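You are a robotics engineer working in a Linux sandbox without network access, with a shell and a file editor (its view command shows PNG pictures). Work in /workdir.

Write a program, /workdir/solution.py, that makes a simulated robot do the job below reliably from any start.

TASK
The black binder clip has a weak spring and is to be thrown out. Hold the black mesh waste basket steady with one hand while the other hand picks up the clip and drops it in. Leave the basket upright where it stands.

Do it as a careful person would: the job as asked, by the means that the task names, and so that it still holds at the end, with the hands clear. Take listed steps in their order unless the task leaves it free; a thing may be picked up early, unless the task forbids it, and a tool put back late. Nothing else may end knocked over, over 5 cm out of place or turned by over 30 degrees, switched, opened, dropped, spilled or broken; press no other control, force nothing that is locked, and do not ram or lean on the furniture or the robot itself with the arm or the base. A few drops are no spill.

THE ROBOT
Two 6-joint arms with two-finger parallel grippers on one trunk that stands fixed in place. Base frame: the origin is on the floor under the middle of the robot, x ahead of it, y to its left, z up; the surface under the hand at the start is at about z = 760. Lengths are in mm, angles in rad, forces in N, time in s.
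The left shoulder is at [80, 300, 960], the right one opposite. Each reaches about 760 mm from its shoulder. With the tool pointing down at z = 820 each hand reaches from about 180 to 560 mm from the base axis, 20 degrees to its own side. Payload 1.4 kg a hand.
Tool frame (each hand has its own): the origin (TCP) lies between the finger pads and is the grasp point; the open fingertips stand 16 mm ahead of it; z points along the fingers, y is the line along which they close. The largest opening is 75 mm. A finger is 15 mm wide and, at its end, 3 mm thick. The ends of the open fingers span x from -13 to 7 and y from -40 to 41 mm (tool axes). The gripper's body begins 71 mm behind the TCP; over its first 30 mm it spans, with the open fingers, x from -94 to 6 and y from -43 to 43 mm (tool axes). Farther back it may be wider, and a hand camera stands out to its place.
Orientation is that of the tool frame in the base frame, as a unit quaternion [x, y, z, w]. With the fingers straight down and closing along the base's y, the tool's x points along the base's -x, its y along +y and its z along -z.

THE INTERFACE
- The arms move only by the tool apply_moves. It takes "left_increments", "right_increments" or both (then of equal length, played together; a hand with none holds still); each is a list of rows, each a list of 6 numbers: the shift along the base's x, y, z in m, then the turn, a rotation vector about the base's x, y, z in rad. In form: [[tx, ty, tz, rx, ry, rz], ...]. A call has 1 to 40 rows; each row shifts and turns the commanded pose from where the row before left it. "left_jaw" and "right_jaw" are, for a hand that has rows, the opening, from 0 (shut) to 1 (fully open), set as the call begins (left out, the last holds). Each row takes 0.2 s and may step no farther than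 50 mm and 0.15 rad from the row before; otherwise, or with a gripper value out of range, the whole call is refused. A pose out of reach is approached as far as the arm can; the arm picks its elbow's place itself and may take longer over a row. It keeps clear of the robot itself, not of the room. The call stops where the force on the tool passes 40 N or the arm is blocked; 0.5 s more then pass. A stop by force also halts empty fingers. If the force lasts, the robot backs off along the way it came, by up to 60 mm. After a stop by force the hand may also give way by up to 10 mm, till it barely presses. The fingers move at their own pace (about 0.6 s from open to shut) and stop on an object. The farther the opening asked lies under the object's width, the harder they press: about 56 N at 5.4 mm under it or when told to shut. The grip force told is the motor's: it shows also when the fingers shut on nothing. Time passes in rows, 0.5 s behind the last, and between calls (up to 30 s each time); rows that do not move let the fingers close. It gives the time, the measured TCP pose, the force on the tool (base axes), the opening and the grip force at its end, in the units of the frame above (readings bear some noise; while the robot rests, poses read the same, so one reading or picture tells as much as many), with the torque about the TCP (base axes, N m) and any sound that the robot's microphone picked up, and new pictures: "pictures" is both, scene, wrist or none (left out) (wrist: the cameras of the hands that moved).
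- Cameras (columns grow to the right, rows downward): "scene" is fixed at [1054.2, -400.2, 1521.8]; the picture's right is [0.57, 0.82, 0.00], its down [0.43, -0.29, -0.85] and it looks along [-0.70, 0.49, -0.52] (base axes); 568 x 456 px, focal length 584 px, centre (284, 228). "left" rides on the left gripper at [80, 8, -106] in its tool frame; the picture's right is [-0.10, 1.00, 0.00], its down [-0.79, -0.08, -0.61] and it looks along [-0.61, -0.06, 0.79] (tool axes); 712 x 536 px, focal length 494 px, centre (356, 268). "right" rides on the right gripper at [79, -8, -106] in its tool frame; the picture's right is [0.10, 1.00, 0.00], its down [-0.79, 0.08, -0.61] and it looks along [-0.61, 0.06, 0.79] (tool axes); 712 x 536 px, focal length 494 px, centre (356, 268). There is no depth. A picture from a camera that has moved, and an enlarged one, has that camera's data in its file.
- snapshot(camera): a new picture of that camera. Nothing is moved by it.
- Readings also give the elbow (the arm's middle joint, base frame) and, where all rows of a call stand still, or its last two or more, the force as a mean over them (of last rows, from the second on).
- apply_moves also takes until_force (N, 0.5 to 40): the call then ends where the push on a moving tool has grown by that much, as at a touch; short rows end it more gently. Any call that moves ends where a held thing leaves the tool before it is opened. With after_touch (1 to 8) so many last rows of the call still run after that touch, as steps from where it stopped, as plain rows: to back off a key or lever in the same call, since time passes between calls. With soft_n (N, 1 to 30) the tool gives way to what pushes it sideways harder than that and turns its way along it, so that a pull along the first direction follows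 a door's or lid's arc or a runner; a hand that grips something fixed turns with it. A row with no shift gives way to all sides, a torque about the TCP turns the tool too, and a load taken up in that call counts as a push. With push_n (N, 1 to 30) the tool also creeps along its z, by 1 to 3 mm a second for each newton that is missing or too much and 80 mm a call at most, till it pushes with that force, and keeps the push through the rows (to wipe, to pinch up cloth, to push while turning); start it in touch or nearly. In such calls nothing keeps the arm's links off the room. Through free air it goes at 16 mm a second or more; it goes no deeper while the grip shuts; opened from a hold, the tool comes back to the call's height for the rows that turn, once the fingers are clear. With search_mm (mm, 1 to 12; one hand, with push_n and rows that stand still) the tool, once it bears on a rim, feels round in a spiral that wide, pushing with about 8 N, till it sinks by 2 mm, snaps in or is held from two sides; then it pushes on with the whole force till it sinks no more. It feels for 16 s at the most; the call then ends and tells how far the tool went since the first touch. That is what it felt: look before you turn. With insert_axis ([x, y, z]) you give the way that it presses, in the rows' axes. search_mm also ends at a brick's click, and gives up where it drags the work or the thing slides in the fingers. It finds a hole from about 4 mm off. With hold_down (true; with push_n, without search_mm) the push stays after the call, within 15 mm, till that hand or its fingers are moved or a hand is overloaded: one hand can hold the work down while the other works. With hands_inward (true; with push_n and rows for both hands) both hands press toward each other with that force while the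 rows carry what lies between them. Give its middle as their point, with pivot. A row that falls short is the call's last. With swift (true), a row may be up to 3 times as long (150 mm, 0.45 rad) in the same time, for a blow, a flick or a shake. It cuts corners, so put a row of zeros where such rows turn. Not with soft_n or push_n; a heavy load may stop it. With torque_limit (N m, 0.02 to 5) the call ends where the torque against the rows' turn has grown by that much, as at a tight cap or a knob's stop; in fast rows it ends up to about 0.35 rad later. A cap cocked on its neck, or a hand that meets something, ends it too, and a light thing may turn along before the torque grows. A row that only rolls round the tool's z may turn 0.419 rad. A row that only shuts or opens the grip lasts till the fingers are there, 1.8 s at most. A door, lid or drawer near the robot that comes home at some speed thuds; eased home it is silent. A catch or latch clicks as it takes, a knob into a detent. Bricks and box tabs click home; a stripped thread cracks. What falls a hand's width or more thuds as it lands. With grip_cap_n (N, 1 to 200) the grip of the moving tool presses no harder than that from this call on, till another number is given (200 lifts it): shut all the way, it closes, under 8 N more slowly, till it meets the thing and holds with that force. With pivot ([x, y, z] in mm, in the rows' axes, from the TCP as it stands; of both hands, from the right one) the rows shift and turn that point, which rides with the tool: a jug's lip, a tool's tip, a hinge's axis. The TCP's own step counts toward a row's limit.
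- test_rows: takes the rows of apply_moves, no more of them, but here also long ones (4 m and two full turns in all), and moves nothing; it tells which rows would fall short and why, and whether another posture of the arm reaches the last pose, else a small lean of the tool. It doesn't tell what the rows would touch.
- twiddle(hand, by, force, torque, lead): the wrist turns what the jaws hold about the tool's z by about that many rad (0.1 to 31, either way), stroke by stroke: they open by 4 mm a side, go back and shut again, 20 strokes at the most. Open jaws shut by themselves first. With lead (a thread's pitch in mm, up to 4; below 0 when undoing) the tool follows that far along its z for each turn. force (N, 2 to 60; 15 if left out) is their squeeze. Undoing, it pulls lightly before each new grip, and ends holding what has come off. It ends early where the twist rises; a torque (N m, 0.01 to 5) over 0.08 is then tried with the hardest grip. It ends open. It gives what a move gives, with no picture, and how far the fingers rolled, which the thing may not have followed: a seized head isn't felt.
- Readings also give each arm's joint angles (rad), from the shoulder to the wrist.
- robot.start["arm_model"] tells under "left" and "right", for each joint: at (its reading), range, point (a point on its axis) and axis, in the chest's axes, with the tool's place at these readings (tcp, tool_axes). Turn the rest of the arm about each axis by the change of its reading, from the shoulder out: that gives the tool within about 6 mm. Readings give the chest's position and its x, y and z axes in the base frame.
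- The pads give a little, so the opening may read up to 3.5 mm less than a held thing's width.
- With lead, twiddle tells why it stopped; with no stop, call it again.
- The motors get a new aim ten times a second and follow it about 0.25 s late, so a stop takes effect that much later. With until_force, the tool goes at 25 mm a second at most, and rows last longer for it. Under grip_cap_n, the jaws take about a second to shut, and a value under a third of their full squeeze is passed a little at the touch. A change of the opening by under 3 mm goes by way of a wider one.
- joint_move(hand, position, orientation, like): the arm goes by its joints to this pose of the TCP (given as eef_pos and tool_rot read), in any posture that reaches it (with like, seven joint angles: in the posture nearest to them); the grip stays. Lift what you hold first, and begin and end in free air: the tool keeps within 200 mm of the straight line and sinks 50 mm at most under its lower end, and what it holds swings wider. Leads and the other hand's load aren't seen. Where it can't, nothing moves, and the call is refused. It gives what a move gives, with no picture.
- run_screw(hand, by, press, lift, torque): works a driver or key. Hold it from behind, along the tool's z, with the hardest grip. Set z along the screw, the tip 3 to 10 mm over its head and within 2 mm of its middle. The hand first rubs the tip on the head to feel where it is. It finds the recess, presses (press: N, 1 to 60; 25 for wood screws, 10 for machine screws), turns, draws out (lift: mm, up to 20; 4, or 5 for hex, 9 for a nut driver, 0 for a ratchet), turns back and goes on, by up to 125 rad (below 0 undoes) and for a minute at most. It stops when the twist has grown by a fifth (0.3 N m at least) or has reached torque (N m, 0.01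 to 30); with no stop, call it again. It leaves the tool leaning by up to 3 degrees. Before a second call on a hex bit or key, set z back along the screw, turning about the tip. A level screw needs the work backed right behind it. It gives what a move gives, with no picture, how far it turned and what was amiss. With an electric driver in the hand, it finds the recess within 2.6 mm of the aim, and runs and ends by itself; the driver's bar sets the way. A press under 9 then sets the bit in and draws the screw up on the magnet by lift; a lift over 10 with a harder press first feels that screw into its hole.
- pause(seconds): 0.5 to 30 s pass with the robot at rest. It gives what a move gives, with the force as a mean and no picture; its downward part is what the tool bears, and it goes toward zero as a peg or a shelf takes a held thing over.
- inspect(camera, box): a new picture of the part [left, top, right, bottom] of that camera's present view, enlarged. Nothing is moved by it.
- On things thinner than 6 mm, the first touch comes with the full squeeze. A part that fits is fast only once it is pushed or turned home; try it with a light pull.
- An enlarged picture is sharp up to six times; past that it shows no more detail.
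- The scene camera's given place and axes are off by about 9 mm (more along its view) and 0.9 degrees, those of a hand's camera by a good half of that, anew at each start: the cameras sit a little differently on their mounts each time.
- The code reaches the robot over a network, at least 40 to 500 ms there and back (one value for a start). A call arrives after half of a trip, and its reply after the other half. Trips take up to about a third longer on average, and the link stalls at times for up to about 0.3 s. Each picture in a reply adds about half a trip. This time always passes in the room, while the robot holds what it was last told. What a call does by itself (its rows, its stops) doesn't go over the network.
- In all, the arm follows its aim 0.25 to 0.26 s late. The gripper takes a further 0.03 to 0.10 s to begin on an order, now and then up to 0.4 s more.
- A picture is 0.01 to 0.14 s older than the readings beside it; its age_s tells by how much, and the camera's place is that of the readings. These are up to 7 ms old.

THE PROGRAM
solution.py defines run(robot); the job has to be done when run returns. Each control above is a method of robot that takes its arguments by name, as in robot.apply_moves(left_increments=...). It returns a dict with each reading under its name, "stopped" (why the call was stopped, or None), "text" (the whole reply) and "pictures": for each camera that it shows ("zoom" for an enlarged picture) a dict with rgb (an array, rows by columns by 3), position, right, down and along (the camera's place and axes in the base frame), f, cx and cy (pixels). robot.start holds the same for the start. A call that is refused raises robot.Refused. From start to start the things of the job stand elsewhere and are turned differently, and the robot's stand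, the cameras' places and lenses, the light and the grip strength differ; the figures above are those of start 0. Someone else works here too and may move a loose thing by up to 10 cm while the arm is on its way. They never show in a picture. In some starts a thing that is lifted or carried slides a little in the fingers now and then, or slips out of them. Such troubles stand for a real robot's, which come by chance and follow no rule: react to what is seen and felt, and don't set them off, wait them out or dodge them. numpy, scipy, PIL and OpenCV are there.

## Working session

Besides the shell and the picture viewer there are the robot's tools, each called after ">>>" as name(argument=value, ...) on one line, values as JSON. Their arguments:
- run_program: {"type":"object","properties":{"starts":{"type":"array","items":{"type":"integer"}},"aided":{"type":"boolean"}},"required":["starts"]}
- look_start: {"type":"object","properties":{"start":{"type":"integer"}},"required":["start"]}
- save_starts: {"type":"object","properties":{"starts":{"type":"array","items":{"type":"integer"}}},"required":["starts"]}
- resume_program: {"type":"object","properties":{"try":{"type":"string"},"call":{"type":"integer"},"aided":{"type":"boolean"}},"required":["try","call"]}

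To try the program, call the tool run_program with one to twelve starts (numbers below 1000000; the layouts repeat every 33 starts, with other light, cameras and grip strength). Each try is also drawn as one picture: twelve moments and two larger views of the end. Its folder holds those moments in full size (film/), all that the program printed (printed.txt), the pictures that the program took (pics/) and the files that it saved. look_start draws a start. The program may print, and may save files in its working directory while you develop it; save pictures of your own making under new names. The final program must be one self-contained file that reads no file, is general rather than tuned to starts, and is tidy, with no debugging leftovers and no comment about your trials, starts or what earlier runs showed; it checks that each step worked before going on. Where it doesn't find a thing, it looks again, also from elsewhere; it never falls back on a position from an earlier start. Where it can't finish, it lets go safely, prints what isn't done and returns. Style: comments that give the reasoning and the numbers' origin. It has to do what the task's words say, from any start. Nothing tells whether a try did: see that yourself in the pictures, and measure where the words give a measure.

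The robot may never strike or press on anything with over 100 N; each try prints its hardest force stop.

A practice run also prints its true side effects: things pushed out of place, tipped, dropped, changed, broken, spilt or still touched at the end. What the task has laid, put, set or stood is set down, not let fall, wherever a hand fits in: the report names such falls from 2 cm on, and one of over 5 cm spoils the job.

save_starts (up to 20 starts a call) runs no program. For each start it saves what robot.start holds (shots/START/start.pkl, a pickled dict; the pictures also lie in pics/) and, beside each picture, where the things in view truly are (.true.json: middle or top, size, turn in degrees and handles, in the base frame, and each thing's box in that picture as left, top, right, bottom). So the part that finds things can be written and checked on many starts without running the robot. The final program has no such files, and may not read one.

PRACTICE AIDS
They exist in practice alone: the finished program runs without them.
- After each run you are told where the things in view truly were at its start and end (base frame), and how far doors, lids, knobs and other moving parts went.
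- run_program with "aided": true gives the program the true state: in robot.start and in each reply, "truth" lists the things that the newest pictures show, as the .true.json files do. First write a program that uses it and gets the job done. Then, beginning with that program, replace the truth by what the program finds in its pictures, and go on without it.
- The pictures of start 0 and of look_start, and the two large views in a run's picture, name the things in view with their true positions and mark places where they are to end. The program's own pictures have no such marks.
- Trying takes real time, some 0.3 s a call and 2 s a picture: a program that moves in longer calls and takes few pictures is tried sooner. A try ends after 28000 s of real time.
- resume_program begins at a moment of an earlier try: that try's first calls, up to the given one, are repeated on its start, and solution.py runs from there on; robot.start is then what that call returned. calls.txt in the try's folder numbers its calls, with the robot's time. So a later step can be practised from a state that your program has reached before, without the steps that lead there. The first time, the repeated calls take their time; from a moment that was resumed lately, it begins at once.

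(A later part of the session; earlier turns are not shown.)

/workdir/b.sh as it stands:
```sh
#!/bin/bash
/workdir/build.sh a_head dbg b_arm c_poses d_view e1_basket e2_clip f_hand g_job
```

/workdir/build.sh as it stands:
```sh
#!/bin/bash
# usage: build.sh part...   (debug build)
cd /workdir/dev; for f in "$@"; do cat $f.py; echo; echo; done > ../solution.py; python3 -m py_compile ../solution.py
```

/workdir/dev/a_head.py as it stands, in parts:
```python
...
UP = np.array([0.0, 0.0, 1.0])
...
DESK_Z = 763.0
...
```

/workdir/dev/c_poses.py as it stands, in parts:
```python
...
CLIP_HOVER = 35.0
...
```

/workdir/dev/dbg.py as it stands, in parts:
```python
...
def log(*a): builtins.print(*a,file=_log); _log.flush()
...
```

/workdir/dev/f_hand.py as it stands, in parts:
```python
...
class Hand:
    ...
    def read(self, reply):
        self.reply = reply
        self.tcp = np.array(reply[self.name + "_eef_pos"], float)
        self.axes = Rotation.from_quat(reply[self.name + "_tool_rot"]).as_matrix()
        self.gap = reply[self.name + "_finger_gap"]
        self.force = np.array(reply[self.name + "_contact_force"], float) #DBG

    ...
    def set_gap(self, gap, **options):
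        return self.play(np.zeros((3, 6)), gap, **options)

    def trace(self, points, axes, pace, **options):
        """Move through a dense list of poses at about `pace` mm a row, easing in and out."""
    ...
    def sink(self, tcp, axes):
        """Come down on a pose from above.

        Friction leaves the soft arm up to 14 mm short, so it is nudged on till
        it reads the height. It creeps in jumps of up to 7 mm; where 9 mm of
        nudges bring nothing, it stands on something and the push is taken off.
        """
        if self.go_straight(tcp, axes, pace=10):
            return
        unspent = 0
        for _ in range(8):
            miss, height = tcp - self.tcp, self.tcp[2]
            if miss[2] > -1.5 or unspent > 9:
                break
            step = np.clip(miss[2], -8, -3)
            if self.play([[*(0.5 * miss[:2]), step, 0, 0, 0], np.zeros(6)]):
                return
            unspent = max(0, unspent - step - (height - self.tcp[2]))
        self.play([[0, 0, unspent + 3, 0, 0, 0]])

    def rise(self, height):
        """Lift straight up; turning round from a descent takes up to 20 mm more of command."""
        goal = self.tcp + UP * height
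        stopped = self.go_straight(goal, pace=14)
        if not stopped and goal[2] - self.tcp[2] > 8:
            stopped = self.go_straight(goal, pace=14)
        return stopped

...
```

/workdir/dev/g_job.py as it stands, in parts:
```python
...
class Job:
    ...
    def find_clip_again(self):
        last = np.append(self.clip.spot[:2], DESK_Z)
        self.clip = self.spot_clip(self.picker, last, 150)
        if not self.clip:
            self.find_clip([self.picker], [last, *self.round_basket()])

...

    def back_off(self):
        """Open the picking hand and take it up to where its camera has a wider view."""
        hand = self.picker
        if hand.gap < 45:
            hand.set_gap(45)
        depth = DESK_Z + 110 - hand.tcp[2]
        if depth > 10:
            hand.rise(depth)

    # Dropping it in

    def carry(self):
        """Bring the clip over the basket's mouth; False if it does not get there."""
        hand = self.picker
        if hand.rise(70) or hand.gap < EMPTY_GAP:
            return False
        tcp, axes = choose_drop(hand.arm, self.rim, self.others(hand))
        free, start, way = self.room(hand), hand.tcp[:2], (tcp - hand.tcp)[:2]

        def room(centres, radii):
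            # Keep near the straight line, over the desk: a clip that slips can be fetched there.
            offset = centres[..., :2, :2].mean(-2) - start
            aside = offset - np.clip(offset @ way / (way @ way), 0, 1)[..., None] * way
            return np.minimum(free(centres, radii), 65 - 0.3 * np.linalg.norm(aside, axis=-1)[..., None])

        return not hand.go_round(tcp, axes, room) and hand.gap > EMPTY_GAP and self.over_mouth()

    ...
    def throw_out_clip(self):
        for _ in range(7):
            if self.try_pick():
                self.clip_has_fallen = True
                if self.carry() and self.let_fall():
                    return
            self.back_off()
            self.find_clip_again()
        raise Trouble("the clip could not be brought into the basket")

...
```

```bash
cd /workdir && cut -c1-190 runs/007_start22/log.txt
```

```text
  TRUE waste paper basket [462.0, -288.0, 908.0] -135.0 0
  TRUE binder clip [515.0, -37.0, 771.0] -29.0 0
basket [ 443.2 -283.7 1054.2] 0.64
spot None 0.79 #0 [491.  -47.1 766.8] yaw 331 rest 0 q 0.69
  t=10.1 r n=14 d=[159.5  61.6  89.9] jaw=1.0 -> [ 392.5 -400.1 1123.3] lag [ 3.3 -0.9  0.9] gap 74.9 F [-3.2  0.6 -3.4]  
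basket again [0.2 0.5 0.7] 0.64
  t=12.1 r n=1 d=[0. 0. 0.] res=wrist -> [ 392.6 -400.  1123.4] lag [ 3.2 -1.   0.8] gap 74.9 F [-3.4  0.5 -5.2]  
right shift [ 1.5 -6.3 -1.5]
rim [ 473.4 -291.  1052.2] [30.2 -7.2 -2. ] 0.58 [ 2.5 -0.2]
  t=15.3 r n=6 d=[ 33.4  -8.3 -41.2]  -> [ 428.7 -409.2 1087. ] lag [ 0.5 -0.1 -4.1] gap 74.9 F [0.  0.2 2.2]  
  TRUE computer mouse [569.0, -149.0, 784.0] -122.0 0
basket again [ 0.1 -0.1 -0. ] 0.62
  t=17.3 r n=1 d=[0. 0. 0.] res=wrist -> [ 428.7 -409.2 1086.9] lag [ 0.5 -0.1 -4. ] gap 74.9 F [ 0.5 -0.8  2.2]  
right shift [ 1.2 -6.6 -0.5]
rim [ 471.2 -288.3 1052.6] [-2.2  2.7  0.4] 0.58 [ 1.3 -1. ]
  t=21.7 r n=8 d=[ -4.9   3.7 -44.3]  -> [ 425.3 -405.9 1036.4] lag [-1.   0.2  2.2] gap 74.9 F [ 3.4 -1.6  2.3]  
  t=22.8 r n=1 d=[0. 0. 3.]  -> [ 425.2 -405.9 1036.4] lag [-0.9  0.2  5.2] gap 74.9 F [ 1.7 -0.4 -0.2]  
basket again [0.5 0.1 0.1] 0.55
  t=24.7 r n=1 d=[0. 0. 0.] res=wrist -> [ 425.3 -405.8 1036.5] lag [-1.   0.1  5.1] gap 74.9 F [ 1.3 -0.6 -0.8]  
rim [ 479.7 -290.3 1047.4] [ 8.5 -2.1 -5.1] 0.46 [ 2.  -0.8]
hold miss [0.4 0.9 0. ]
  t=32.0 r n=3 d=[0. 0. 0.] p_n=15 jaw=0.0 -> [ 424.  -399.5 1037.9] lag [ 0.3 -6.2  3.7] gap 8.3 F [ 0.3 -0.9  0.4]  
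grasp [ 10. -15.  -6.] room 57 height 50 cost 1.6
  t=37.5 l n=20 d=[ 184.2 -320.8 -146.9] jaw=0.68 -> [490.4 -17.2 889.1] lag [-0.2 -3.2 -3.1] gap 51.1 F [-7.9  4.1 -1.3]  
  t=38.5 l n=1 d=[0. 0. 0.] res=wrist -> [490.4 -17.2 889.1] lag [-0.2 -3.2 -3.1] gap 51.1 F [-6.   4.  -0.6]  
left shift [11.6  5.5 -7.1]
  TRUE waste paper basket [468.0, -284.0, 909.0] -139.0 0
follow [18.5 -5.9 -8.6] #4 [509.5 -53.  758.2] yaw 329 rest 0 q 0.62
  t=41.5 l n=8 d=[ 19.  -32.8 -78.3]  -> [511.1 -50.8 813.5] lag [-2.  -2.4 -5.8] gap 51.1 F [-2.4  0.7  0.2]  
  t=42.5 l n=1 d=[0. 0. 0.] res=wrist -> [510.7 -51.5 813.5] lag [-1.6 -1.7 -5.8] gap 51.1 F [-4.4  3.1  1.4]  
left shift [11.6  5.6 -6.8]
follow [-2.3 -1.8  4.8] #5 [507.2 -54.8 763. ] yaw 331 rest 0 q 0.78
  t=45.3 l n=7 d=[ -3.6  -0.3 -32.9]  -> [509.1 -53.4 784.1] lag [-3.6 -0.1 -9.3] gap 51.1 F [-0.1  0.1  1.6]  
  t=46.5 l n=2 d=[-1.   0.8 -3.5]  -> [509.2 -53.2 783.4] lag [ -4.7   0.6 -12.2] gap 51.1 F [-5.   3.4  2.9]  
  t=47.6 l n=2 d=[-1.1  0.7 -3. ]  -> [509.2 -53.2 783.3] lag [ -5.8   1.3 -15.1] gap 51.1 F [ 5.1 -1.3  3.2]  
  t=48.8 l n=2 d=[-1.1  0.7 -3. ]  -> [509.2 -52.9 783.5] lag [ -6.8   1.7 -18.3] gap 51.1 F [ 9.8 -3.6  3.4]  
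  t=50.1 l n=2 d=[-1.1  0.6 -3. ]  -> [508.9 -52.8 783.1] lag [ -7.6   2.2 -20.9] gap 51.1 F [3.7 1.1 5.3]  
  t=51.1 l n=1 d=[ 0.   0.  14.5]  -> [509.2 -52.9 784.3] lag [-7.9  2.3 -7.5] gap 50.8 F [ 5.2 -2.   0.3]  
  t=52.2 l n=1 d=[0. 0. 0.] res=wrist -> [509.1 -53.  784. ] lag [-7.8  2.4 -7.2] gap 50.8 F [ 5.4 -0.3  0.5]  
  TRUE binder clip [516.0, -37.0, 771.0] -29.0 0
follow [-0.8 -0.3  1.2] #6 [506.4 -55.1 764.2] yaw 329 rest 0 q 0.60
grasp miss across -3.2 along 0.2 height 2.4
  t=54.3 l n=3 d=[0. 0. 0.] p_n=200 jaw=0.0 -> [506.4 -51.7 783.5] lag [-5.1  1.1 -6.7] gap 31.7 F [ 6.4 -2.4  1.3]  
  t=56.9 l n=9 d=[ 0.  0. 70.]  -> [499.1 -49.3 840.4] lag [ 2.2 -1.3  6.4] gap 31.7 F [-6.3  3.8 -1.4]  
  t=58.6 l n=5 d=[ 7.3 -2.4 13.1]  -> [507.2 -53.4 866.3] lag [ 1.4  0.4 -6.4] gap 31.7 F [-2.   2.1  0.9]  ["left hand out of reach, approached as far as the arm can: row 4 (row 4: the arm 
drop [-40.  40.  20.] room 32 cost 4.8
  t=66.4 l n=32 d=[ -68.9 -197.3  207.6]  -> [ 437.1 -246.6 1070.3] lag [ 2.6 -3.7 -2.9] gap 31.3 F [ 2.2 -3.9  2.4]  
  t=68.0 l n=3 d=[0. 0. 0.] jaw=0.8 -> [ 437.3 -246.6 1069.9] lag [ 2.4 -3.7 -2.5] gap 60.5 F [-3.9  6.3 -2.1]  ['heard: thud']
  t=70.7 l n=9 d=[-30.  60.  90.]  -> [ 407.6 -193.7 1144. ] lag [ 2.1  3.4 13.4] gap 60.5 F [ 0.7 -1.4 -1.9]  
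  t=72.9 r n=3 d=[0. 0. 0.] jaw=1.0 -> [ 423.4 -402.5 1039.2] lag [ 0.9 -3.2  2.4] gap 74.9 F [ 0.   0.7 -0.8]  
  t=75.5 r n=9 d=[ 0.   0.  78.2]  -> [ 423.8 -403.3 1119.6] lag [ 0.5 -2.4  0.2] gap 74.9 F [-3.9  1.2 -4.9]  
  t=78.3 r n=10 d=[-90. -90.   0.]  -> [ 336.4 -496.1 1118.4] lag [-2.1  0.4  1.4] gap 74.9 F [ 1.3 -1.   0.3]  
```

View /workdir/runs/007_start22/fits.png

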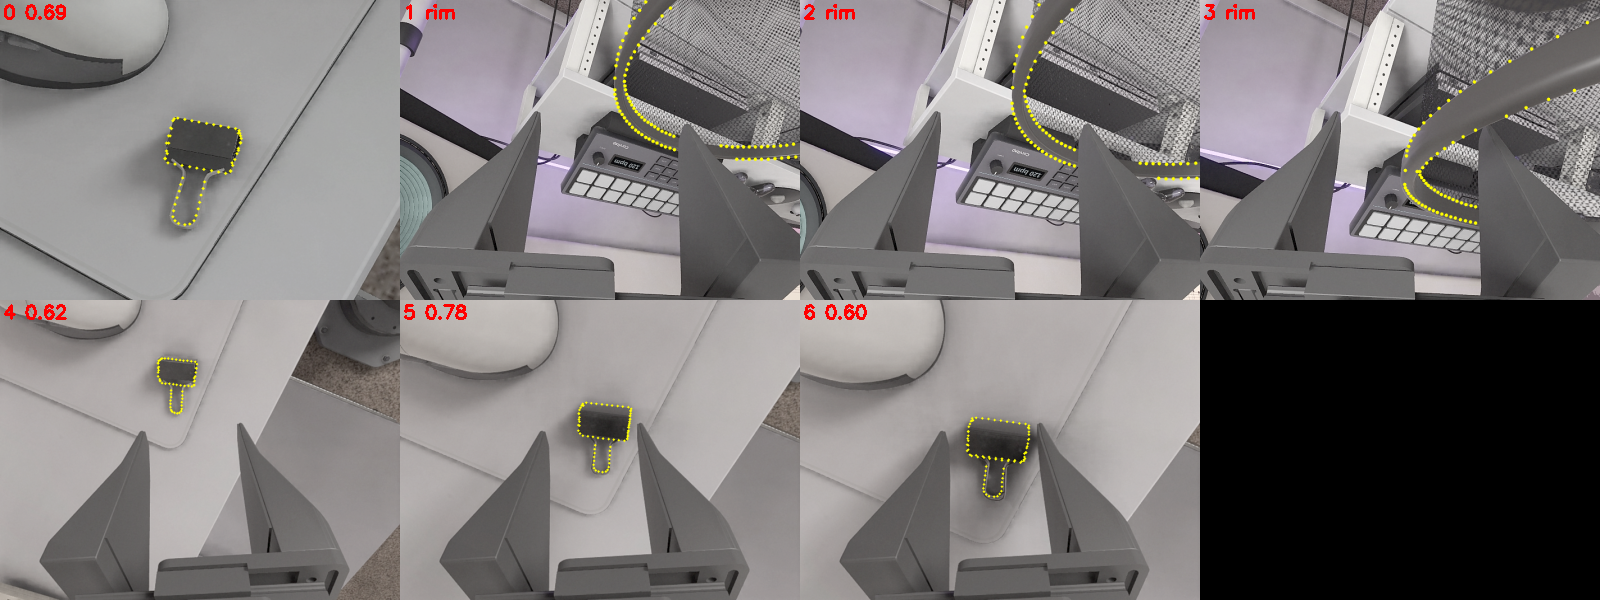

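```bash
cd /workdir && python3 - <<'E'
s=open('dev/f_hand.py').read()
s=s.replace("[*(0.5 * miss[:2]), step, 0, 0, 0]","[*(0.5 * miss[:2] * (unspent < 2)), step, 0, 0, 0]")
open('dev/f_hand.py','w').write(s)
s=open('dev/g_job.py').read()
i=s.index('    def back_off'); j=s.index('    # Dropping it in')
s=s[:i]+'''    def back_off(self):
        """Take a low hand back the way it came: straight up, then back along its fingers."""
        hand = self.picker
        if hand.tcp[2] > DESK_Z + 90:
            return None
        # 12 mm more, since friction leaves a rising arm short.
        hover = np.append(hand.tcp[:2], max(hand.tcp[2], DESK_Z + CLIP_HOVER + 27))
        way = np.array([hand.tcp, hover, hover - 15 * UP - 85 * hand.axes[:, 2]])
        return hand.trace(way, np.array(3 * [hand.axes]), pace=14)

'''+s[j:]
s=s.replace("if hand.rise(70) or hand.gap","if self.back_off() or hand.gap")
s=s.replace('''            self.back_off()
            self.find_clip_again()''','''            if self.picker.gap < 45:
                self.picker.set_gap(45)
            self.back_off()
            self.find_clip_again()''')
open('dev/g_job.py','w').write(s)
E
./b.sh
cat > lg.sh <<'E'
#!/bin/bash
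# compact log view: lg.sh runprefix
for d in /workdir/runs/$1*; do echo "== $d"; grep -v '^  t=' $d/log.txt | grep -v 'shift\|basket again \[ *-\?[0-3]\.' | cut -c1-130; grep -h '^  t=' $d/log.txt | grep -i 'reach\|heard\|stop\|force\|left the\|block' | sed 's/lag.*F \[[^]]*\]//' | cut -c1-220; done
E
chmod +x lg.sh
```

```text
(no output)
```

>>> run_program(starts=[0,3,25,26,24,18], aided=true)

```text
start 0: the program ran to its end; ended at 100 s after 43 calls; force stops 0; side effects: none; picture: runs/008_start0/film.png
truly, at the start (base frame, mm): waste paper basket middle [573.0, -105.0, 908.0], turned -135.0 degrees; binder clip middle [630.0, 152.0, 771.0], turned 142.0 degrees; console power button middle [658.0, -371.0, 790.0], slid to -0.0 (shut 0.0, open 1.0); track nine pan knob middle [598.0, 382.0, 678.0], turned to 135.0 degrees (shut 0.0, open 270.0); track six pan knob middle [621.0, 358.0, 678.0], turned to 135.0 degrees (shut 0.0, open 270.0); top c piano key middle [533.0, 459.0, 645.0], turned to -0.0 degrees (shut 0.0, open 3.0); track three pan knob middle [644.0, 334.0, 678.0], turned to 135.0 degrees (shut 0.0, open 270.0); track five pan knob middle [643.0, 379.0, 678.0], turned to 135.0 degrees (shut 0.0, open 270.0); high b piano key middle [542.0, 480.0, 645.0], turned to -0.0 degrees (shut 0.0, open 3.0); high a sharp piano key middle [575.0, 460.0, 652.0], turned to -0.0 degrees (shut 0.0, open 3.0); track two pan knob middle [666.0, 355.0, 678.0], turned to 135.0 degrees (shut 0.0, open 270.0); high a piano key middle [560.0, 497.0, 645.0], turned to -0.0 degrees (shut 0.0, open 3.0); high g sharp piano key middle [594.0, 478.0, 652.0], turned to -0.0 degrees (shut 0.0, open 3.0); mouse mat middle [619.0, -37.0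, 761.0], turned -137.0 degrees; track one pan knob middle [688.0, 377.0, 678.0], turned to 135.0 degrees (shut 0.0, open 270.0); high g piano key middle [577.0, 514.0, 645.0], turned to -0.0 degrees (shut 0.0, open 3.0)
truly, at the end (base frame, mm): waste paper basket middle [575.0, -105.0, 908.0], turned -135.0 degrees; binder clip middle [523.0, -64.0, 775.0], turned 57.0 degrees; tempo dial middle [702.0, -474.0, 991.0], turned to 135.0 degrees (shut 0.0, open 270.0); drum click button middle [777.0, -357.0, 967.0], slid to -0.0 (shut 0.0, open 1.0); drum solo button middle [791.0, -370.0, 979.0], slid to -0.0 (shut 0.0, open 1.0); drum undo button middle [798.0, -334.0, 967.0], slid to -0.0 (shut 0.0, open 1.0); drum pad eight middle [745.0, -507.0, 1013.0], slid to -0.0 (shut 0.0, open 1.0); drum bass button middle [806.0, -383.0, 990.0], slid to -0.0 (shut 0.0, open 1.0); drum pad seven middle [772.0, -478.0, 1013.0], slid to -0.0 (shut 0.0, open 1.0); drum kit button middle [812.0, -347.0, 979.0], slid to -0.0 (shut 0.0, open 1.0); drum pad six middle [799.0, -449.0, 1013.0], slid to -0.0 (shut 0.0, open 1.0); drum erase button middle [819.0, -311.0, 967.0], slid to -0.0 (shut 0.0, open 1.0); drum drums button middle [827.0, -361.0, 990.0], slid to -0.0 (shut 0.0, open 1.0); drum hold button middle [833.0, -325.0, 979.0], slid to -0.0 (shut 0.0, open 1.0); drum pad five middle [826.0, -419.0, 1013.0], slid to -0.0 (shut 0.0, open 1.0); drum pad sixteen middle [768.0, -529.0, 1032.0], slid to -0.0 (shut 0.0, open 1.0)
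truly, parts that move: console power button slides from 0 (shut) to 1 (open) mm: -0 at the start, -0 to -0 on the way, -0 at the end; track nine pan knob turns from 0 (shut) to 270 (open) degrees: 135 at the start, 135 to 135 on the way, 135 at the end; track six pan knob turns from 0 (shut) to 270 (open) degrees: 135 at the start, 135 to 135 on the way, 135 at the end; top c piano key turns from 0 (shut) to 3 (open) degrees: -0 at the start, -0 to -0 on the way, -0 at the end; track three pan knob turns from 0 (shut) to 270 (open) degrees: 135 at the start, 135 to 135 on the way, 135 at the end; track five pan knob turns from 0 (shut) to 270 (open) degrees: 135 at the start, 135 to 135 on the way, 135 at the end; high b piano key turns from 0 (shut) to 3 (open) degrees: -0 at the start, -0 to -0 on the way, -0 at the end; high a sharp piano key turns from 0 (shut) to 3 (open) degrees: -0 at the start, -0 to -0 on the way, -0 at the end
The clip is in the basket.

start 3: the program ran to its end; ended at 86 s after 36 calls; force stops 0; side effects: none; picture: runs/008_start3/film.png
truly, at the start (base frame, mm): waste paper basket middle [530.0, 119.0, 908.0], turned -90.0 degrees; binder clip middle [397.0, 346.0, 771.0], turned -5.0 degrees; computer mouse middle [507.0, 293.0, 784.0], turned -77.0 degrees; left mouse button middle [541.0, 312.0, 788.0], slid to -0.0 (shut 0.0, open 1.0); mouse wheel middle [544.0, 299.0, 789.0], turned to 0.0 degrees (shut 0.0, open 360.0); right mouse button middle [547.0, 286.0, 788.0], slid to -0.0 (shut 0.0, open 1.0); mouse mat middle [514.0, 200.0, 761.0], turned -92.0 degrees
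truly, at the end (base frame, mm): waste paper basket middle [529.0, 118.0, 908.0], turned -88.0 degrees; binder clip middle [577.0, 82.0, 775.0], turned -123.0 degrees; right mouse button middle [547.0, 286.0, 788.0], slid to -0.0 (shut 0.0, open 1.0); computer mouse middle [507.0, 293.0, 784.0], turned -77.0 degrees; mouse mat middle [514.0, 200.0, 761.0], turned -91.0 degrees; left mouse button middle [541.0, 312.0, 788.0], slid to -0.0 (shut 0.0, open 1.0); tempo dial middle [882.0, 161.0, 991.0], turned to 135.0 degrees (shut 0.0, open 270.0); drum click button middle [852.0, 297.0, 967.0], slid to -0.0 (shut 0.0, open 1.0)
truly, parts that move: left mouse button slides from 0 (shut) to 1 (open) mm: -0 at the start, -0 to -0 on the way, -0 at the end; mouse wheel turns from 0 (shut) to 360 (open) degrees: 0 at the start, 0 to 0 on the way, 0 at the end; right mouse button slides from 0 (shut) to 1 (open) mm: -0 at the start, -0 to -0 on the way, -0 at the end; tempo dial turns from 0 (shut) to 270 (open) degrees: 135 at the start, 135 to 135 on the way, 135 at the end; drum pad eight slides from 0 (shut) to 1 (open) mm: -0 at the start, -0 to -0 on the way, -0 at the end; drum pad seven slides from 0 (shut) to 1 (open) mm: -0 at the start, -0 to -0 on the way, -0 at the end; drum click button slides from 0 (shut) to 1 (open) mm: -0 at the start, -0 to -0 on the way, -0 at the end; drum pad sixteen slides from 0 (shut) to 1 (open) mm: -0 at the start, -0 to -0 on the way, -0 at the end
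The clip is in the basket.

start 25: the program ran to its end; ended at 66 s after 32 calls; force stops 0; side effects: none; picture: runs/008_start25/film.png
truly, at the start (base frame, mm): waste paper basket middle [607.0, -197.0, 908.0], turned -135.0 degrees; binder clip middle [631.0, 25.0, 771.0], turned 118.0 degrees; track nine pan knob middle [669.0, 382.0, 678.0], turned to 135.0 degrees (shut 0.0, open 270.0); top c piano key middle [604.0, 459.0, 645.0], turned to -0.0 degrees (shut 0.0, open 3.0); track six pan knob middle [692.0, 358.0, 678.0], turned to 135.0 degrees (shut 0.0, open 270.0); high b piano key middle [612.0, 480.0, 645.0], turned to -0.0 degrees (shut 0.0, open 3.0); high a sharp piano key middle [646.0, 460.0, 652.0], turned to -0.0 degrees (shut 0.0, open 3.0); track three pan knob middle [714.0, 334.0, 678.0], turned to 135.0 degrees (shut 0.0, open 270.0); track five pan knob middle [714.0, 379.0, 678.0], turned to 135.0 degrees (shut 0.0, open 270.0); high a piano key middle [630.0, 497.0, 645.0], turned to -0.0 degrees (shut 0.0, open 3.0); high g sharp piano key middle [665.0, 478.0, 652.0], turned to -0.0 degrees (shut 0.0, open 3.0); track two pan knob middle [737.0, 355.0, 678.0], turned to 135.0 degrees (shut 0.0, open 270.0); mouse mat middle [653.0, -129.0, 761.0], turned -137.0 degrees; high g piano key middle [648.0, 514.0, 645.0], turned to -0.0 degrees (shut 0.0, open 3.0); high f sharp piano key middle [684.0, 497.0, 652.0], turned to -0.0 degrees (shut 0.0, open 3.0); track one pan knob middle [759.0, 377.0, 678.0], turned to 135.0 degrees (shut 0.0, open 270.0)
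truly, at the end (base frame, mm): waste paper basket middle [608.0, -198.0, 908.0], turned -136.0 degrees; binder clip middle [555.0, -143.0, 775.0], turned 53.0 degrees; tempo dial middle [773.0, -474.0, 991.0], turned to 135.0 degrees (shut 0.0, open 270.0); drum pad eight middle [816.0, -507.0, 1013.0], slid to -0.0 (shut 0.0, open 1.0); drum pad seven middle [843.0, -478.0, 1013.0], slid to -0.0 (shut 0.0, open 1.0); drum click button middle [848.0, -357.0, 967.0], slid to -0.0 (shut 0.0, open 1.0); drum solo button middle [862.0, -370.0, 979.0], slid to -0.0 (shut 0.0, open 1.0); drum pad sixteen middle [839.0, -529.0, 1032.0], slid to -0.0 (shut 0.0, open 1.0); drum pad six middle [870.0, -449.0, 1013.0], slid to -0.0 (shut 0.0, open 1.0); drum bass button middle [876.0, -383.0, 990.0], slid to -0.0 (shut 0.0, open 1.0); drum undo button middle [869.0, -334.0, 967.0], slid to -0.0 (shut 0.0, open 1.0); drum pad fifteen middle [866.0, -500.0, 1032.0], slid to -0.0 (shut 0.0, open 1.0); drum kit button middle [883.0, -347.0, 979.0], slid to -0.0 (shut 0.0, open 1.0); foam wedge middle [837.0, -448.0, 963.0], turned -133.0 degrees; drum pad five middle [897.0, -419.0, 1013.0], slid to -0.0 (shut 0.0, open 1.0); drum drums button middle [897.0, -361.0, 990.0], slid to -0.0 (shut 0.0, open 1.0)
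truly, parts that move: track nine pan knob turns from 0 (shut) to 270 (open) degrees: 135 at the start, 135 to 135 on the way, 135 at the end; top c piano key turns from 0 (shut) to 3 (open) degrees: -0 at the start, -0 to -0 on the way, -0 at the end; track six pan knob turns from 0 (shut) to 270 (open) degrees: 135 at the start, 135 to 135 on the way, 135 at the end; high b piano key turns from 0 (shut) to 3 (open) degrees: -0 at the start, -0 to -0 on the way, -0 at the end; high a sharp piano key turns from 0 (shut) to 3 (open) degrees: -0 at the start, -0 to -0 on the way, -0 at the end; track three pan knob turns from 0 (shut) to 270 (open) degrees: 135 at the start, 135 to 135 on the way, 135 at the end; track five pan knob turns from 0 (shut) to 270 (open) degrees: 135 at the start, 135 to 135 on the way, 135 at the end; high a piano key turns from 0 (shut) to 3 (open) degrees: -0 at the start, -0 to -0 on the way, -0 at the end
The clip is in the basket.

start 26: the program ran to its end; ended at 290 s after 181 calls; force stops 0; side effects: none; picture: runs/008_start26/film.png
truly, at the start (base frame, mm): waste paper basket middle [648.0, -31.0, 908.0], turned -135.0 degrees; binder clip middle [704.0, 220.0, 771.0], turned 26.0 degrees; console power button middle [694.0, -336.0, 790.0], slid to -0.0 (shut 0.0, open 1.0); track nine pan knob middle [633.0, 417.0, 678.0], turned to 135.0 degrees (shut 0.0, open 270.0); track six pan knob middle [656.0, 393.0, 678.0], turned to 135.0 degrees (shut 0.0, open 270.0); top c piano key middle [568.0, 494.0, 645.0], turned to -0.0 degrees (shut 0.0, open 3.0); track three pan knob middle [679.0, 369.0, 678.0], turned to 135.0 degrees (shut 0.0, open 270.0); track five pan knob middle [679.0, 415.0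, 678.0], turned to 135.0 degrees (shut 0.0, open 270.0); high b piano key middle [577.0, 515.0, 645.0], turned to -0.0 degrees (shut 0.0, open 3.0); console eject button middle [754.0, -272.0, 790.0], slid to -0.0 (shut 0.0, open 1.0); high a sharp piano key middle [611.0, 496.0, 652.0], turned to -0.0 degrees (shut 0.0, open 3.0); track two pan knob middle [701.0, 391.0, 678.0], turned to 135.0 degrees (shut 0.0, open 270.0); tempo dial middle [737.0, -439.0, 991.0], turned to 135.0 degrees (shut 0.0, open 270.0); high a piano key middle [595.0, 532.0, 645.0], turned to -0.0 degrees (shut 0.0, open 3.0); high g sharp piano key middle [629.0, 514.0, 652.0], turned to -0.0 degrees (shut 0.0, open 3.0); track one pan knob middle [724.0, 412.0, 678.0], turned to 135.0 degrees (shut 0.0, open 270.0)
truly, at the end (base frame, mm): waste paper basket middle [644.0, -33.0, 908.0], turned -134.0 degrees; binder clip middle [702.0, 222.0, 771.0], turned 26.0 degrees; keyboard right key middle [793.0, 290.0, 778.0], slid to -0.0 (shut 0.0, open 3.0); keyboard down key middle [807.0, 303.0, 778.0], slid to -0.0 (shut 0.0, open 3.0); keyboard up key middle [820.0, 290.0, 780.0], slid to -0.0 (shut 0.0, open 3.0); keyboard page down key middle [832.0, 249.0, 783.0], slid to -0.0 (shut 0.0, open 3.0); computer mouse middle [755.0, 108.0, 784.0], turned -122.0 degrees; keyboard left key middle [821.0, 316.0, 778.0], slid to -0.0 (shut 0.0, open 3.0); keyboard page up key middle [845.0, 235.0, 784.0], slid to -0.0 (shut 0.0, open 3.0); keyboard end key middle [846.0, 262.0, 783.0], slid to -0.0 (shut 0.0, open 3.0); keyboard home key middle [859.0, 248.0, 784.0], slid to -0.0 (shut 0.0, open 3.0); keyboard delete key middle [860.0, 275.0, 783.0], slid to -0.0 (shut 0.0, open 3.0);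 left mouse button middle [792.0, 98.0, 788.0], slid to -0.0 (shut 0.0, open 1.0); keyboard pause key middle [861.0, 218.0, 787.0], slid to -0.0 (shut 0.0, open 3.0); mouse wheel middle [785.0, 86.0, 789.0], turned to 0.0 degrees (shut 0.0, open 360.0); right mouse button middle [778.0, 75.0, 788.0], slid to -0.0 (shut 0.0, open 1.0)
truly, parts that move: console power button slides from 0 (shut) to 1 (open) mm: -0 at the start, -0 to -0 on the way, -0 at the end; track nine pan knob turns from 0 (shut) to 270 (open) degrees: 135 at the start, 135 to 135 on the way, 135 at the end; track six pan knob turns from 0 (shut) to 270 (open) degrees: 135 at the start, 135 to 135 on the way, 135 at the end; top c piano key turns from 0 (shut) to 3 (open) degrees: -0 at the start, -0 to -0 on the way, -0 at the end; track three pan knob turns from 0 (shut) to 270 (open) degrees: 135 at the start, 135 to 135 on the way, 135 at the end; track five pan knob turns from 0 (shut) to 270 (open) degrees: 135 at the start, 135 to 135 on the way, 135 at the end; high b piano key turns from 0 (shut) to 3 (open) degrees: -0 at the start, -0 to -0 on the way, -0 at the end; console eject button slides from 0 (shut) to 1 (open) mm: -0 at the start, -0 to -0 on the way, -0 at the end
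Not done: the clip is not in the basket, because the clip could not be brought into the basket

start 24: the program ran to its end; ended at 120 s after 67 calls; force stops 0; side effects: none; picture: runs/008_start24/film.png
truly, at the start (base frame, mm): waste paper basket middle [617.0, -62.0, 908.0], turned -135.0 degrees; binder clip middle [695.0, 214.0, 771.0], turned -135.0 degrees; track six pan knob middle [656.0, 393.0, 678.0], turned to 135.0 degrees (shut 0.0, open 270.0); top c piano key middle [568.0, 494.0, 645.0], turned to -0.0 degrees (shut 0.0, open 3.0); track three pan knob middle [679.0, 369.0, 678.0], turned to 135.0 degrees (shut 0.0, open 270.0); high b piano key middle [577.0, 515.0, 645.0], turned to -0.0 degrees (shut 0.0, open 3.0); console eject button middle [754.0, -272.0, 790.0], slid to -0.0 (shut 0.0, open 1.0); high a sharp piano key middle [611.0, 496.0, 652.0], turned to -0.0 degrees (shut 0.0, open 3.0); track two pan knob middle [701.0, 391.0, 678.0], turned to 135.0 degrees (shut 0.0, open 270.0); tempo dial middle [737.0, -439.0, 991.0], turned to 135.0 degrees (shut 0.0, open 270.0); high a piano key middle [595.0, 532.0, 645.0], turned to -0.0 degrees (shut 0.0, open 3.0); high g sharp piano key middle [629.0, 514.0, 652.0], turned to -0.0 degrees (shut 0.0, open 3.0); high g piano key middle [613.0, 549.0, 645.0], turned to -0.0 degrees (shut 0.0, open 3.0); computer mouse middle [725.0, 78.0, 784.0], turned -122.0 degrees; high f sharp piano key middle [648.0, 532.0, 652.0], turned to -0.0 degrees (shut 0.0, open 3.0); mouse mat middle [663.0, 7.0, 761.0], turned -137.0 degrees
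truly, at the end (base frame, mm): waste paper basket middle [617.0, -60.0, 908.0], turned -136.0 degrees; binder clip middle [618.0, -49.0, 775.0], turned -126.0 degrees; drum click button middle [812.0, -322.0, 967.0], slid to -0.0 (shut 0.0, open 1.0); tempo dial middle [737.0, -439.0, 991.0], turned to 135.0 degrees (shut 0.0, open 270.0); drum undo button middle [833.0, -299.0, 967.0], slid to -0.0 (shut 0.0, open 1.0); drum solo button middle [827.0, -335.0, 979.0], slid to -0.0 (shut 0.0, open 1.0); drum kit button middle [848.0, -312.0, 979.0], slid to -0.0 (shut 0.0, open 1.0); drum bass button middle [841.0, -348.0, 990.0], slid to -0.0 (shut 0.0, open 1.0); drum erase button middle [854.0, -276.0, 967.0], slid to -0.0 (shut 0.0, open 1.0); drum drums button middle [862.0, -325.0, 990.0], slid to -0.0 (shut 0.0, open 1.0); drum hold button middle [869.0, -289.0, 979.0], slid to -0.0 (shut 0.0, open 1.0); drum stop button middle [875.0, -253.0, 967.0], slid to -0.0 (shut 0.0, open 1.0); drum pad seven middle [808.0, -443.0, 1013.0], slid to -0.0 (shut 0.0, open 1.0); drum pad six middle [835.0, -413.0, 1013.0], slid to -0.0 (shut 0.0, open 1.0); drum shift button middle [883.0, -303.0, 990.0], slid to -0.0 (shut 0.0, open 1.0); drum pad eight middle [780.0, -472.0, 1013.0], slid to -0.0 (shut 0.0, open 1.0)
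truly, parts that move: track six pan knob turns from 0 (shut) to 270 (open) degrees: 135 at the start, 135 to 135 on the way, 135 at the end; top c piano key turns from 0 (shut) to 3 (open) degrees: -0 at the start, -0 to -0 on the way, -0 at the end; track three pan knob turns from 0 (shut) to 270 (open) degrees: 135 at the start, 135 to 135 on the way, 135 at the end; high b piano key turns from 0 (shut) to 3 (open) degrees: -0 at the start, -0 to -0 on the way, -0 at the end; console eject button slides from 0 (shut) to 1 (open) mm: -0 at the start, -0 to -0 on the way, -0 at the end; high a sharp piano key turns from 0 (shut) to 3 (open) degrees: -0 at the start, -0 to -0 on the way, -0 at the end; track two pan knob turns from 0 (shut) to 270 (open) degrees: 135 at the start, 135 to 135 on the way, 135 at the end; tempo dial turns from 0 (shut) to 270 (open) degrees: 135 at the start, 135 to 135 on the way, 135 at the end
The clip is in the basket.

start 18: the program ran to its end; ended at 77 s after 33 calls; force stops 0; side effects: none; picture: runs/008_start18/film.png
truly, at the start (base frame, mm): waste paper basket middle [499.0, -180.0, 908.0], turned -135.0 degrees; binder clip middle [528.0, 43.0, 771.0], turned 114.0 degrees; track six pan knob middle [656.0, 393.0, 678.0], turned to 135.0 degrees (shut 0.0, open 270.0); top c piano key middle [568.0, 494.0, 645.0], turned to -0.0 degrees (shut 0.0, open 3.0); track three pan knob middle [679.0, 369.0, 678.0], turned to 135.0 degrees (shut 0.0, open 270.0); mouse mat middle [544.0, -112.0, 761.0], turned -137.0 degrees; track five pan knob middle [679.0, 415.0, 678.0], turned to 135.0 degrees (shut 0.0, open 270.0); high b piano key middle [577.0, 515.0, 645.0], turned to -0.0 degrees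 (shut 0.0, open 3.0); high a sharp piano key middle [611.0, 496.0, 652.0], turned to -0.0 degrees (shut 0.0, open 3.0); track two pan knob middle [701.0, 391.0, 678.0], turned to 135.0 degrees (shut 0.0, open 270.0); high a piano key middle [595.0, 532.0, 645.0], turned to -0.0 degrees (shut 0.0, open 3.0); high g sharp piano key middle [629.0, 514.0, 652.0], turned to -0.0 degrees (shut 0.0, open 3.0); track one pan knob middle [724.0, 412.0, 678.0], turned to 135.0 degrees (shut 0.0, open 270.0); high g piano key middle [613.0, 549.0, 645.0], turned to -0.0 degrees (shut 0.0, open 3.0); computer mouse middle [606.0, -41.0, 784.0], turned -122.0 degrees; high f sharp piano key middle [648.0, 532.0, 652.0], turned to -0.0 degrees (shut 0.0, open 3.0)
truly, at the end (base frame, mm): waste paper basket middle [497.0, -180.0, 908.0], turned -133.0 degrees; binder clip middle [465.0, -111.0, 775.0], turned 40.0 degrees; tempo dial middle [737.0, -439.0, 991.0], turned to 135.0 degrees (shut 0.0, open 270.0); mouse mat middle [544.0, -112.0, 761.0], turned -137.0 degrees; drum pad eight middle [780.0, -472.0, 1013.0], slid to -0.0 (shut 0.0, open 1.0); computer mouse middle [606.0, -41.0, 784.0], turned -122.0 degrees; left mouse button middle [643.0, -52.0, 788.0], slid to -0.0 (shut 0.0, open 1.0); drum pad seven middle [808.0, -443.0, 1013.0], slid to -0.0 (shut 0.0, open 1.0); drum click button middle [812.0, -322.0, 967.0], slid to -0.0 (shut 0.0, open 1.0); drum solo button middle [827.0, -335.0, 979.0], slid to -0.0 (shut 0.0, open 1.0); drum pad sixteen middle [804.0, -494.0, 1032.0], slid to -0.0 (shut 0.0, open 1.0); drum pad six middle [835.0, -413.0, 1013.0], slid to -0.0 (shut 0.0, open 1.0); drum bass button middle [841.0, -348.0, 990.0], slid to -0.0 (shut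 0.0, open 1.0); drum undo button middle [833.0, -299.0, 967.0], slid to -0.0 (shut 0.0, open 1.0); drum pad fifteen middle [831.0, -464.0, 1032.0], slid to -0.0 (shut 0.0, open 1.0); console power button middle [694.0, -336.0, 790.0], slid to -0.0 (shut 0.0, open 1.0)
truly, parts that move: track six pan knob turns from 0 (shut) to 270 (open) degrees: 135 at the start, 135 to 135 on the way, 135 at the end; top c piano key turns from 0 (shut) to 3 (open) degrees: -0 at the start, -0 to -0 on the way, -0 at the end; track three pan knob turns from 0 (shut) to 270 (open) degrees: 135 at the start, 135 to 135 on the way, 135 at the end; track five pan knob turns from 0 (shut) to 270 (open) degrees: 135 at the start, 135 to 135 on the way, 135 at the end; high b piano key turns from 0 (shut) to 3 (open) degrees: -0 at the start, -0 to -0 on the way, -0 at the end; high a sharp piano key turns from 0 (shut) to 3 (open) degrees: -0 at the start, -0 to -0 on the way, -0 at the end; track two pan knob turns from 0 (shut) to 270 (open) degrees: 135 at the start, 135 to 135 on the way, 135 at the end; high a piano key turns from 0 (shut) to 3 (open) degrees: -0 at the start, -0 to -0 on the way, -0 at the end
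The clip is in the basket.
```

```bash
cd /workdir && ./lg.sh 008_start0; ./lg.sh 008_start24; ./lg.sh 008_start26 | head -42
```

```text
== /workdir/runs/008_start0
  TRUE waste paper basket [573.0, -105.0, 908.0] -135.0 0
  TRUE binder clip [630.0, 152.0, 771.0] 142.0 0
basket [ 564.7 -104.1 1047.7] 0.65
spot None 0.79 #0 [631.7 159.1 763.6] yaw 144 rest 0 q 0.75
rim [ 580.9 -101.9 1056. ] [16.2  2.2  8.3] 0.58 [ 2.  -3.7]
rim [ 583.9 -103.7 1055.9] [ 3.  -1.8 -0.1] 0.53 [ 2.9 -3. ]
rim [ 576.8 -103.5 1059.3] [-7.2  0.2  3.4] 0.41 [ 3.8 -1.5]
hold miss [-0.7 -4.   0. ]
grasp [-10.  30.  -9.] room 45 height 49 cost 3.5
  TRUE waste paper basket [574.0, -106.0, 908.0] -135.0 0
  TRUE binder clip [630.0, 152.0, 771.0] 143.0 0
  TRUE computer mouse [681.0, 34.0, 784.0] -122.0 0
follow [17.2 -4.3  3.9] #4 [649.  154.8 767.5] yaw 146 rest 0 q 0.68
  TRUE binder clip [626.0, 156.0, 771.0] 135.0 0
follow [-3.4  5.9 -3.8] #5 [645.5 160.7 763.7] yaw 149 rest 0 q 0.12
spot left 0.71 #6 [646.  159.6 767.6] yaw 138 rest 0 q 0.73
grasp [-10.  33.  -9.] room 51 height 46 cost 3.7
  TRUE waste paper basket [575.0, -104.0, 909.0] -135.0 0
  TRUE binder clip [626.0, 157.0, 771.0] 134.0 0
follow [ 0.4  2.  -0.5] #7 [646.4 161.6 767.1] yaw 139 rest 0 q 0.71
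follow [ 0.2  1.5 -0.5] #8 [646.6 163.  766.6] yaw 138 rest 0 q 0.74
  TRUE waste paper basket [575.0, -104.0, 909.0] -135.0 1
  TRUE binder clip [626.0, 156.0, 771.0] 134.0 0
follow [-2.6  3.5  0.2] #9 [644.  166.6 766.8] yaw 138 rest 0 q 0.63
grasp miss across -6.6 along 0.3 height 2.8
drop [-40.  20.  20.] room 35 cost 2.9
  t=89.4 l n=3 d=[0. 0. 0.] jaw=0.8 -> [ 525.4  -78.7 1072.1]   ['heard: thud']
== /workdir/runs/008_start24
  TRUE waste paper basket [617.0, -62.0, 908.0] -135.0 0
  TRUE binder clip [695.0, 214.0, 771.0] -135.0 1
  TRUE computer mouse [725.0, 78.0, 784.0] -122.0 0
basket [ 629.5  -65.3 1053.9] 0.53
spot None 0.80 #0 [701.2 223.2 763.3] yaw 225 rest 0 q 0.60
spot None 0.68 #1 [405.7 290.7 763.7] yaw 2 rest 0 q 0.44
spot None 0.68 #2 [426.2 168.4 763.7] yaw 74 rest 0 q 0.26
rim [ 613.7  -58.9 1053.1] [-15.8   6.4  -0.8] 0.61 [0.8 0.9]
rim [ 620.3  -58.7 1050. ] [ 6.6  0.2 -3.2] 0.51 [1.3 0.6]
rim [ 617.2  -60.4 1049.4] [-3.1 -1.6 -0.5] 0.43 [2.4 0.8]
hold miss [-0.1 -2.4 -1.5]
grasp [10. 42.  6.] room 118 height 19 cost 3.7
  TRUE waste paper basket [617.0, -61.0, 908.0] -135.0 0
follow [-16.2   0.4  -2. ] #6 [685.  223.6 761.4] yaw 226 rest 0 q 0.77
follow [-1.4 -0.7  0.7] #7 [683.6 222.9 762.1] yaw 226 rest 0 q 0.64
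follow [ 0.8  0.2 -1.8] #8 [684.4 223.1 760.3] yaw 226 rest 0 q 0.75
grasp miss across 1.2 along -4.0 height 7.5
follow [-0.2 -0.3  1.4] #9 [684.2 222.9 761.7] yaw 226 rest 0 q 0.66
  TRUE waste paper basket [617.0, -60.0, 908.0] -135.0 0
follow [-0.7  0.4 -1.5] #10 [683.5 223.2 760.2] yaw 227 rest 0 q 0.72
grasp miss across 0.7 along -2.4 height 7.1
follow [-1.   1.6  3.3] #11 [682.5 224.8 763.5] yaw 226 rest 0 q 0.69
  TRUE waste paper basket [617.0, -60.0, 908.0] -136.0 0
follow [ 2.2  0.3 -2.8] #12 [684.6 225.1 760.7] yaw 226 rest 0 q 0.76
grasp miss across 1.1 along -2.9 height 7.8
spot left 0.73 #13 [684.  228.  763.4] yaw 225 rest 0 q 0.67
grasp [10. 39.  3.] room 122 height 27 cost 2.3
follow [-0.3 -0.3 -1.3] #14 [683.8 227.7 762.1] yaw 226 rest 0 q 0.78
follow [-0.6 -4.7  0.1] #15 [683.2 223.1 762.2] yaw 225 rest 0 q 0.66
follow [ 1.6 -2.  -2.4] #16 [684.8 221.  759.7] yaw 224 rest 0 q 0.73
grasp miss across 2.6 along 1.7 height 6.5
drop [-40.  20.  20.] room 35 cost 2.7
  t=110.9 l n=3 d=[0. 0. 0.] jaw=0.8 -> [ 576.   -33.2 1074.4]   ['heard: thud']
== /workdir/runs/008_start26
  TRUE waste paper basket [648.0, -31.0, 908.0] -135.0 0
  TRUE binder clip [704.0, 220.0, 771.0] 26.0 0
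basket [ 632.8  -27.2 1033.9] 0.54
spot None 0.79 #0 [700.7 216.8 760.3] yaw 26 rest 0 q 0.83
rim [ 650.3  -31.6 1045.3] [17.5 -4.4 11.4] 0.46 [-0.4 -0.7]
rim [ 648.   -33.3 1050. ] [-2.3 -1.7  4.7] 0.48 [-0.3  1. ]
rim [ 650.9  -31.2 1051.6] [2.9 2.1 1.6] 0.41 [-1.9  0.3]
hold miss [0.1 2.2 0. ]
grasp [20. 45.  6.] room 87 height 8 cost 6.5
  TRUE waste paper basket [645.0, -32.0, 908.0] -134.0 0
  TRUE computer mouse [755.0, 108.0, 784.0] -122.0 0
follow [12.1 -9.2  4.8] #4 [712.8 207.6 765.1] yaw 26 rest 0 q 0.71
follow [ 0.1 -4.4 -0.5] #5 [712.8 203.3 764.6] yaw 25 rest 0 q 0.69
  TRUE waste paper basket [645.0, -33.0, 908.0] -134.0 0
follow [ 1.1 -2.1  0.5] #6 [713.9 201.2 765.2] yaw 24 rest 0 q 0.47
spot left 0.70 #7 [714.2 206.  765.6] yaw 28 rest 0 q 0.68
grasp [20. 48.  6.] room 80 height 6 cost 7.4
follow [ 1.6 -0.7 -0.5] #8 [715.8 205.3 765.2] yaw 25 rest 0 q 0.70
  TRUE binder clip [703.0, 220.0, 771.0] 26.0 0
follow [-1.5 -3.8 -1.8] #9 [714.3 201.5 763.3] yaw 25 rest 0 q 0.61
  TRUE waste paper basket [644.0, -33.0, 908.0] -134.0 0
follow [ 2.5 -1.7 -3.2] #10 [716.8 199.7 760.1] yaw 23 rest 0 q 0.44
spot left 0.70 #11 [714.5 205.9 765.6] yaw 25 rest 0 q 0.62
grasp [20. 48.  6.] room 82 height 6 cost 8.2
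follow [ 0.9 -0.5 -1.8] #12 [715.4 205.4 763.8] yaw 29 rest 0 q 0.63
follow [-3.4 -1.1  0.6] #13 [712.  204.4 764.4] yaw 24 rest 0 q 0.54
follow [-0.1 -0.1 -3.1] #14 [711.9 204.3 761.3] yaw 25 rest 0 q 0.54
grasp miss across 4.9 along -5.4 height 9.7
follow [0.3 1.  5. ] #15 [712.2 205.2 766.3] yaw 24 rest 0 q 0.55
follow [ 0.7  0.1 -4.8] #16 [712.9 205.4 761.4] yaw 24 rest 0 q 0.57
grasp miss across 3.2 along -4.5 height 10.4
follow [-0.2 -0.   4.9] #17 [712.7 205.3 766.3] yaw 25 rest 0 q 0.50
follow [ 2.2 -1.8 -5.1] #18 [714.9 203.6 761.2] yaw 22 rest 0 q 0.53
grasp miss across 2.7 along -1.0 height 10.8
spot left 0.65 #19 [714.2 207.3 765.7] yaw 29 rest 0 q 0.59
spot left 0.41 #20 [770.9 134.6 771.8] yaw 131 rest 0 q 0.39
grasp [20. 48.  6.] room 80 height 6 cost 7.3
  TRUE binder clip [703.0, 221.0, 771.0] 26.0 0
follow [ 0.8 -5.1 -0.8] #21 [715.1 202.2 764.9] yaw 23 rest 0 q 0.68
follow [-2.3  1.7 -0.6] #22 [712.8 203.9 764.3] yaw 27 rest 0 q 0.63
follow [ 0.1  0.7 -3.3] #23 [713.  204.6 761. ] yaw 21 rest 0 q 0.40
```

```bash
cd /workdir && grep -A32 -m1 '^grasp \[' runs/008_start26/log.txt | cut -c1-230; python3 -c "
import cv2
im=cv2.imread('runs/008_start26/fits.png'); cv2.imwrite('pics/m.png',im[300:900])"
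```

```text
grasp [20. 45.  6.] room 87 height 8 cost 6.5
  t=37.6 l n=17 d=[248.8 -44.2 -30.9] jaw=0.71 -> [644.6 258.9 858.5] lag [ 2.2 -0.2 -3.6] gap 54.0 F [-9.5 -1.1  1.3]  
  t=38.5 l n=1 d=[0. 0. 0.] res=wrist -> [645.1 258.9 857.8] lag [ 1.7 -0.2 -2.9] gap 54.0 F [-6.2 -0.4 -0.2]  
left shift [-2.1 -0.9 -2.7]
  TRUE waste paper basket [645.0, -32.0, 908.0] -134.0 0
  TRUE computer mouse [755.0, 108.0, 784.0] -122.0 0
follow [12.1 -9.2  4.8] #4 [712.8 207.6 765.1] yaw 26 rest 0 q 0.71
  t=41.5 l n=8 d=[ 61.5 -46.5 -42.9]  -> [711.1 214.1 819.6] lag [-2.9 -1.9 -7.7] gap 54.0 F [-9.6  1.1  0.9]  
  t=42.3 l n=1 d=[0. 0. 0.] res=wrist -> [711.2 214.1 819.7] lag [-3.  -1.9 -7.8] gap 54.0 F [-7.8  1.2  0.1]  
left shift [-2.2 -0.9 -2.5]
follow [ 0.1 -4.4 -0.5] #5 [712.8 203.3 764.6] yaw 25 rest 0 q 0.69
  t=45.2 l n=8 d=[ -4.5  -6.  -40.3]  -> [706.4 208.7 784.5] lag [ -2.7  -2.5 -12.9] gap 54.1 F [7.8 0.7 3.8]  
  t=46.2 l n=2 d=[ 0.1 -0.3 -5.1]  -> [706.4 208.7 784. ] lag [ -2.6  -2.8 -17.5] gap 54.1 F [7.8 1.3 4.3]  
  t=47.3 l n=2 d=[ 0.   0.  -4.6]  -> [706.7 208.7 783.6] lag [ -2.9  -2.8 -21.7] gap 54.1 F [5.5 0.5 4.8]  
  t=48.3 l n=2 d=[ 0.   0.  -4.2]  -> [706.5 208.7 783.2] lag [ -2.7  -2.8 -25.5] gap 54.1 F [-3.2  2.9  6.6]  
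  t=49.2 l n=1 d=[ 0.   0.  15.6]  -> [706.  209.  784.7] lag [ -2.2  -3.1 -11.4] gap 54.0 F [-12.2   2.2   2.3]  
  t=50.2 l n=1 d=[0. 0. 0.] res=wrist -> [706.  208.9 784.5] lag [ -2.2  -3.  -11.2] gap 54.0 F [-11.9   2.1   2.2]  
  TRUE waste paper basket [645.0, -33.0, 908.0] -134.0 0
follow [ 1.1 -2.1  0.5] #6 [713.9 201.2 765.2] yaw 24 rest 0 q 0.47
  t=53.7 l n=12 d=[-47.5  37.3  85.3]  -> [655.4 242.7 849.8] lag [0.9 0.5 8.8] gap 54.0 F [ 7.7 -0.4 -1.1]  
  t=54.5 l n=1 d=[0. 0. 0.] res=wrist -> [655.4 242.7 849.8] lag [0.9 0.5 8.8] gap 54.0 F [ 8.2  0.2 -1. ]  
spot left 0.70 #7 [714.2 206.  765.6] yaw 28 rest 0 q 0.68
grasp [20. 48.  6.] room 80 height 6 cost 7.4
  t=58.7 l n=4 d=[ 0.5  5.7 -2.1] jaw=0.71 -> [655.3 247.6 847.3] lag [1.5 1.3 9.2] gap 54.0 F [ 5.9  0.4 -1.1]  
  t=59.5 l n=1 d=[0. 0. 0.] res=wrist -> [655.3 247.7 847.4] lag [1.5 1.2 9.1] gap 54.0 F [ 5.1 -0.4 -0.7]  
follow [ 1.6 -0.7 -0.5] #8 [715.8 205.3 765.2] yaw 25 rest 0 q 0.70
  t=62.2 l n=7 d=[ 53.9 -37.5 -32.9]  -> [711.6 213.3 830.8] lag [-0.9 -1.8 -7.2] gap 54.0 F [-8.8  1.1 -0.3]  
  t=63.0 l n=1 d=[0. 0. 0.] res=wrist -> [711.6 213.3 830.8] lag [-0.9 -1.8 -7.2] gap 54.0 F [-9.1  0.6  1.6]  
  TRUE binder clip [703.0, 220.0, 771.0] 26.0 0
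follow [-1.5 -3.8 -1.8] #9 [714.3 201.5 763.3] yaw 25 rest 0 q 0.61
  t=66.0 l n=9 d=[ -3.9  -6.9 -53.2]  -> [712.7 205.6 784.3] lag [ -5.9  -1.  -13.9] gap 54.0 F [-14.3   1.6   3.2]  
  t=67.1 l n=2 d=[-2.5  0.4 -6.7]  -> [718.8 204.7 785.1] lag [-14.5   0.3 -21.4] gap 54.0 F [13.1 -0.2  1.2]  
  t=68.1 l n=2 d=[ 0.   0.  -7.5]  -> [720.5 204.4 784.3] lag [-16.2   0.6 -28. ] gap 54.0 F [0.7 0.8 3.6]  
```

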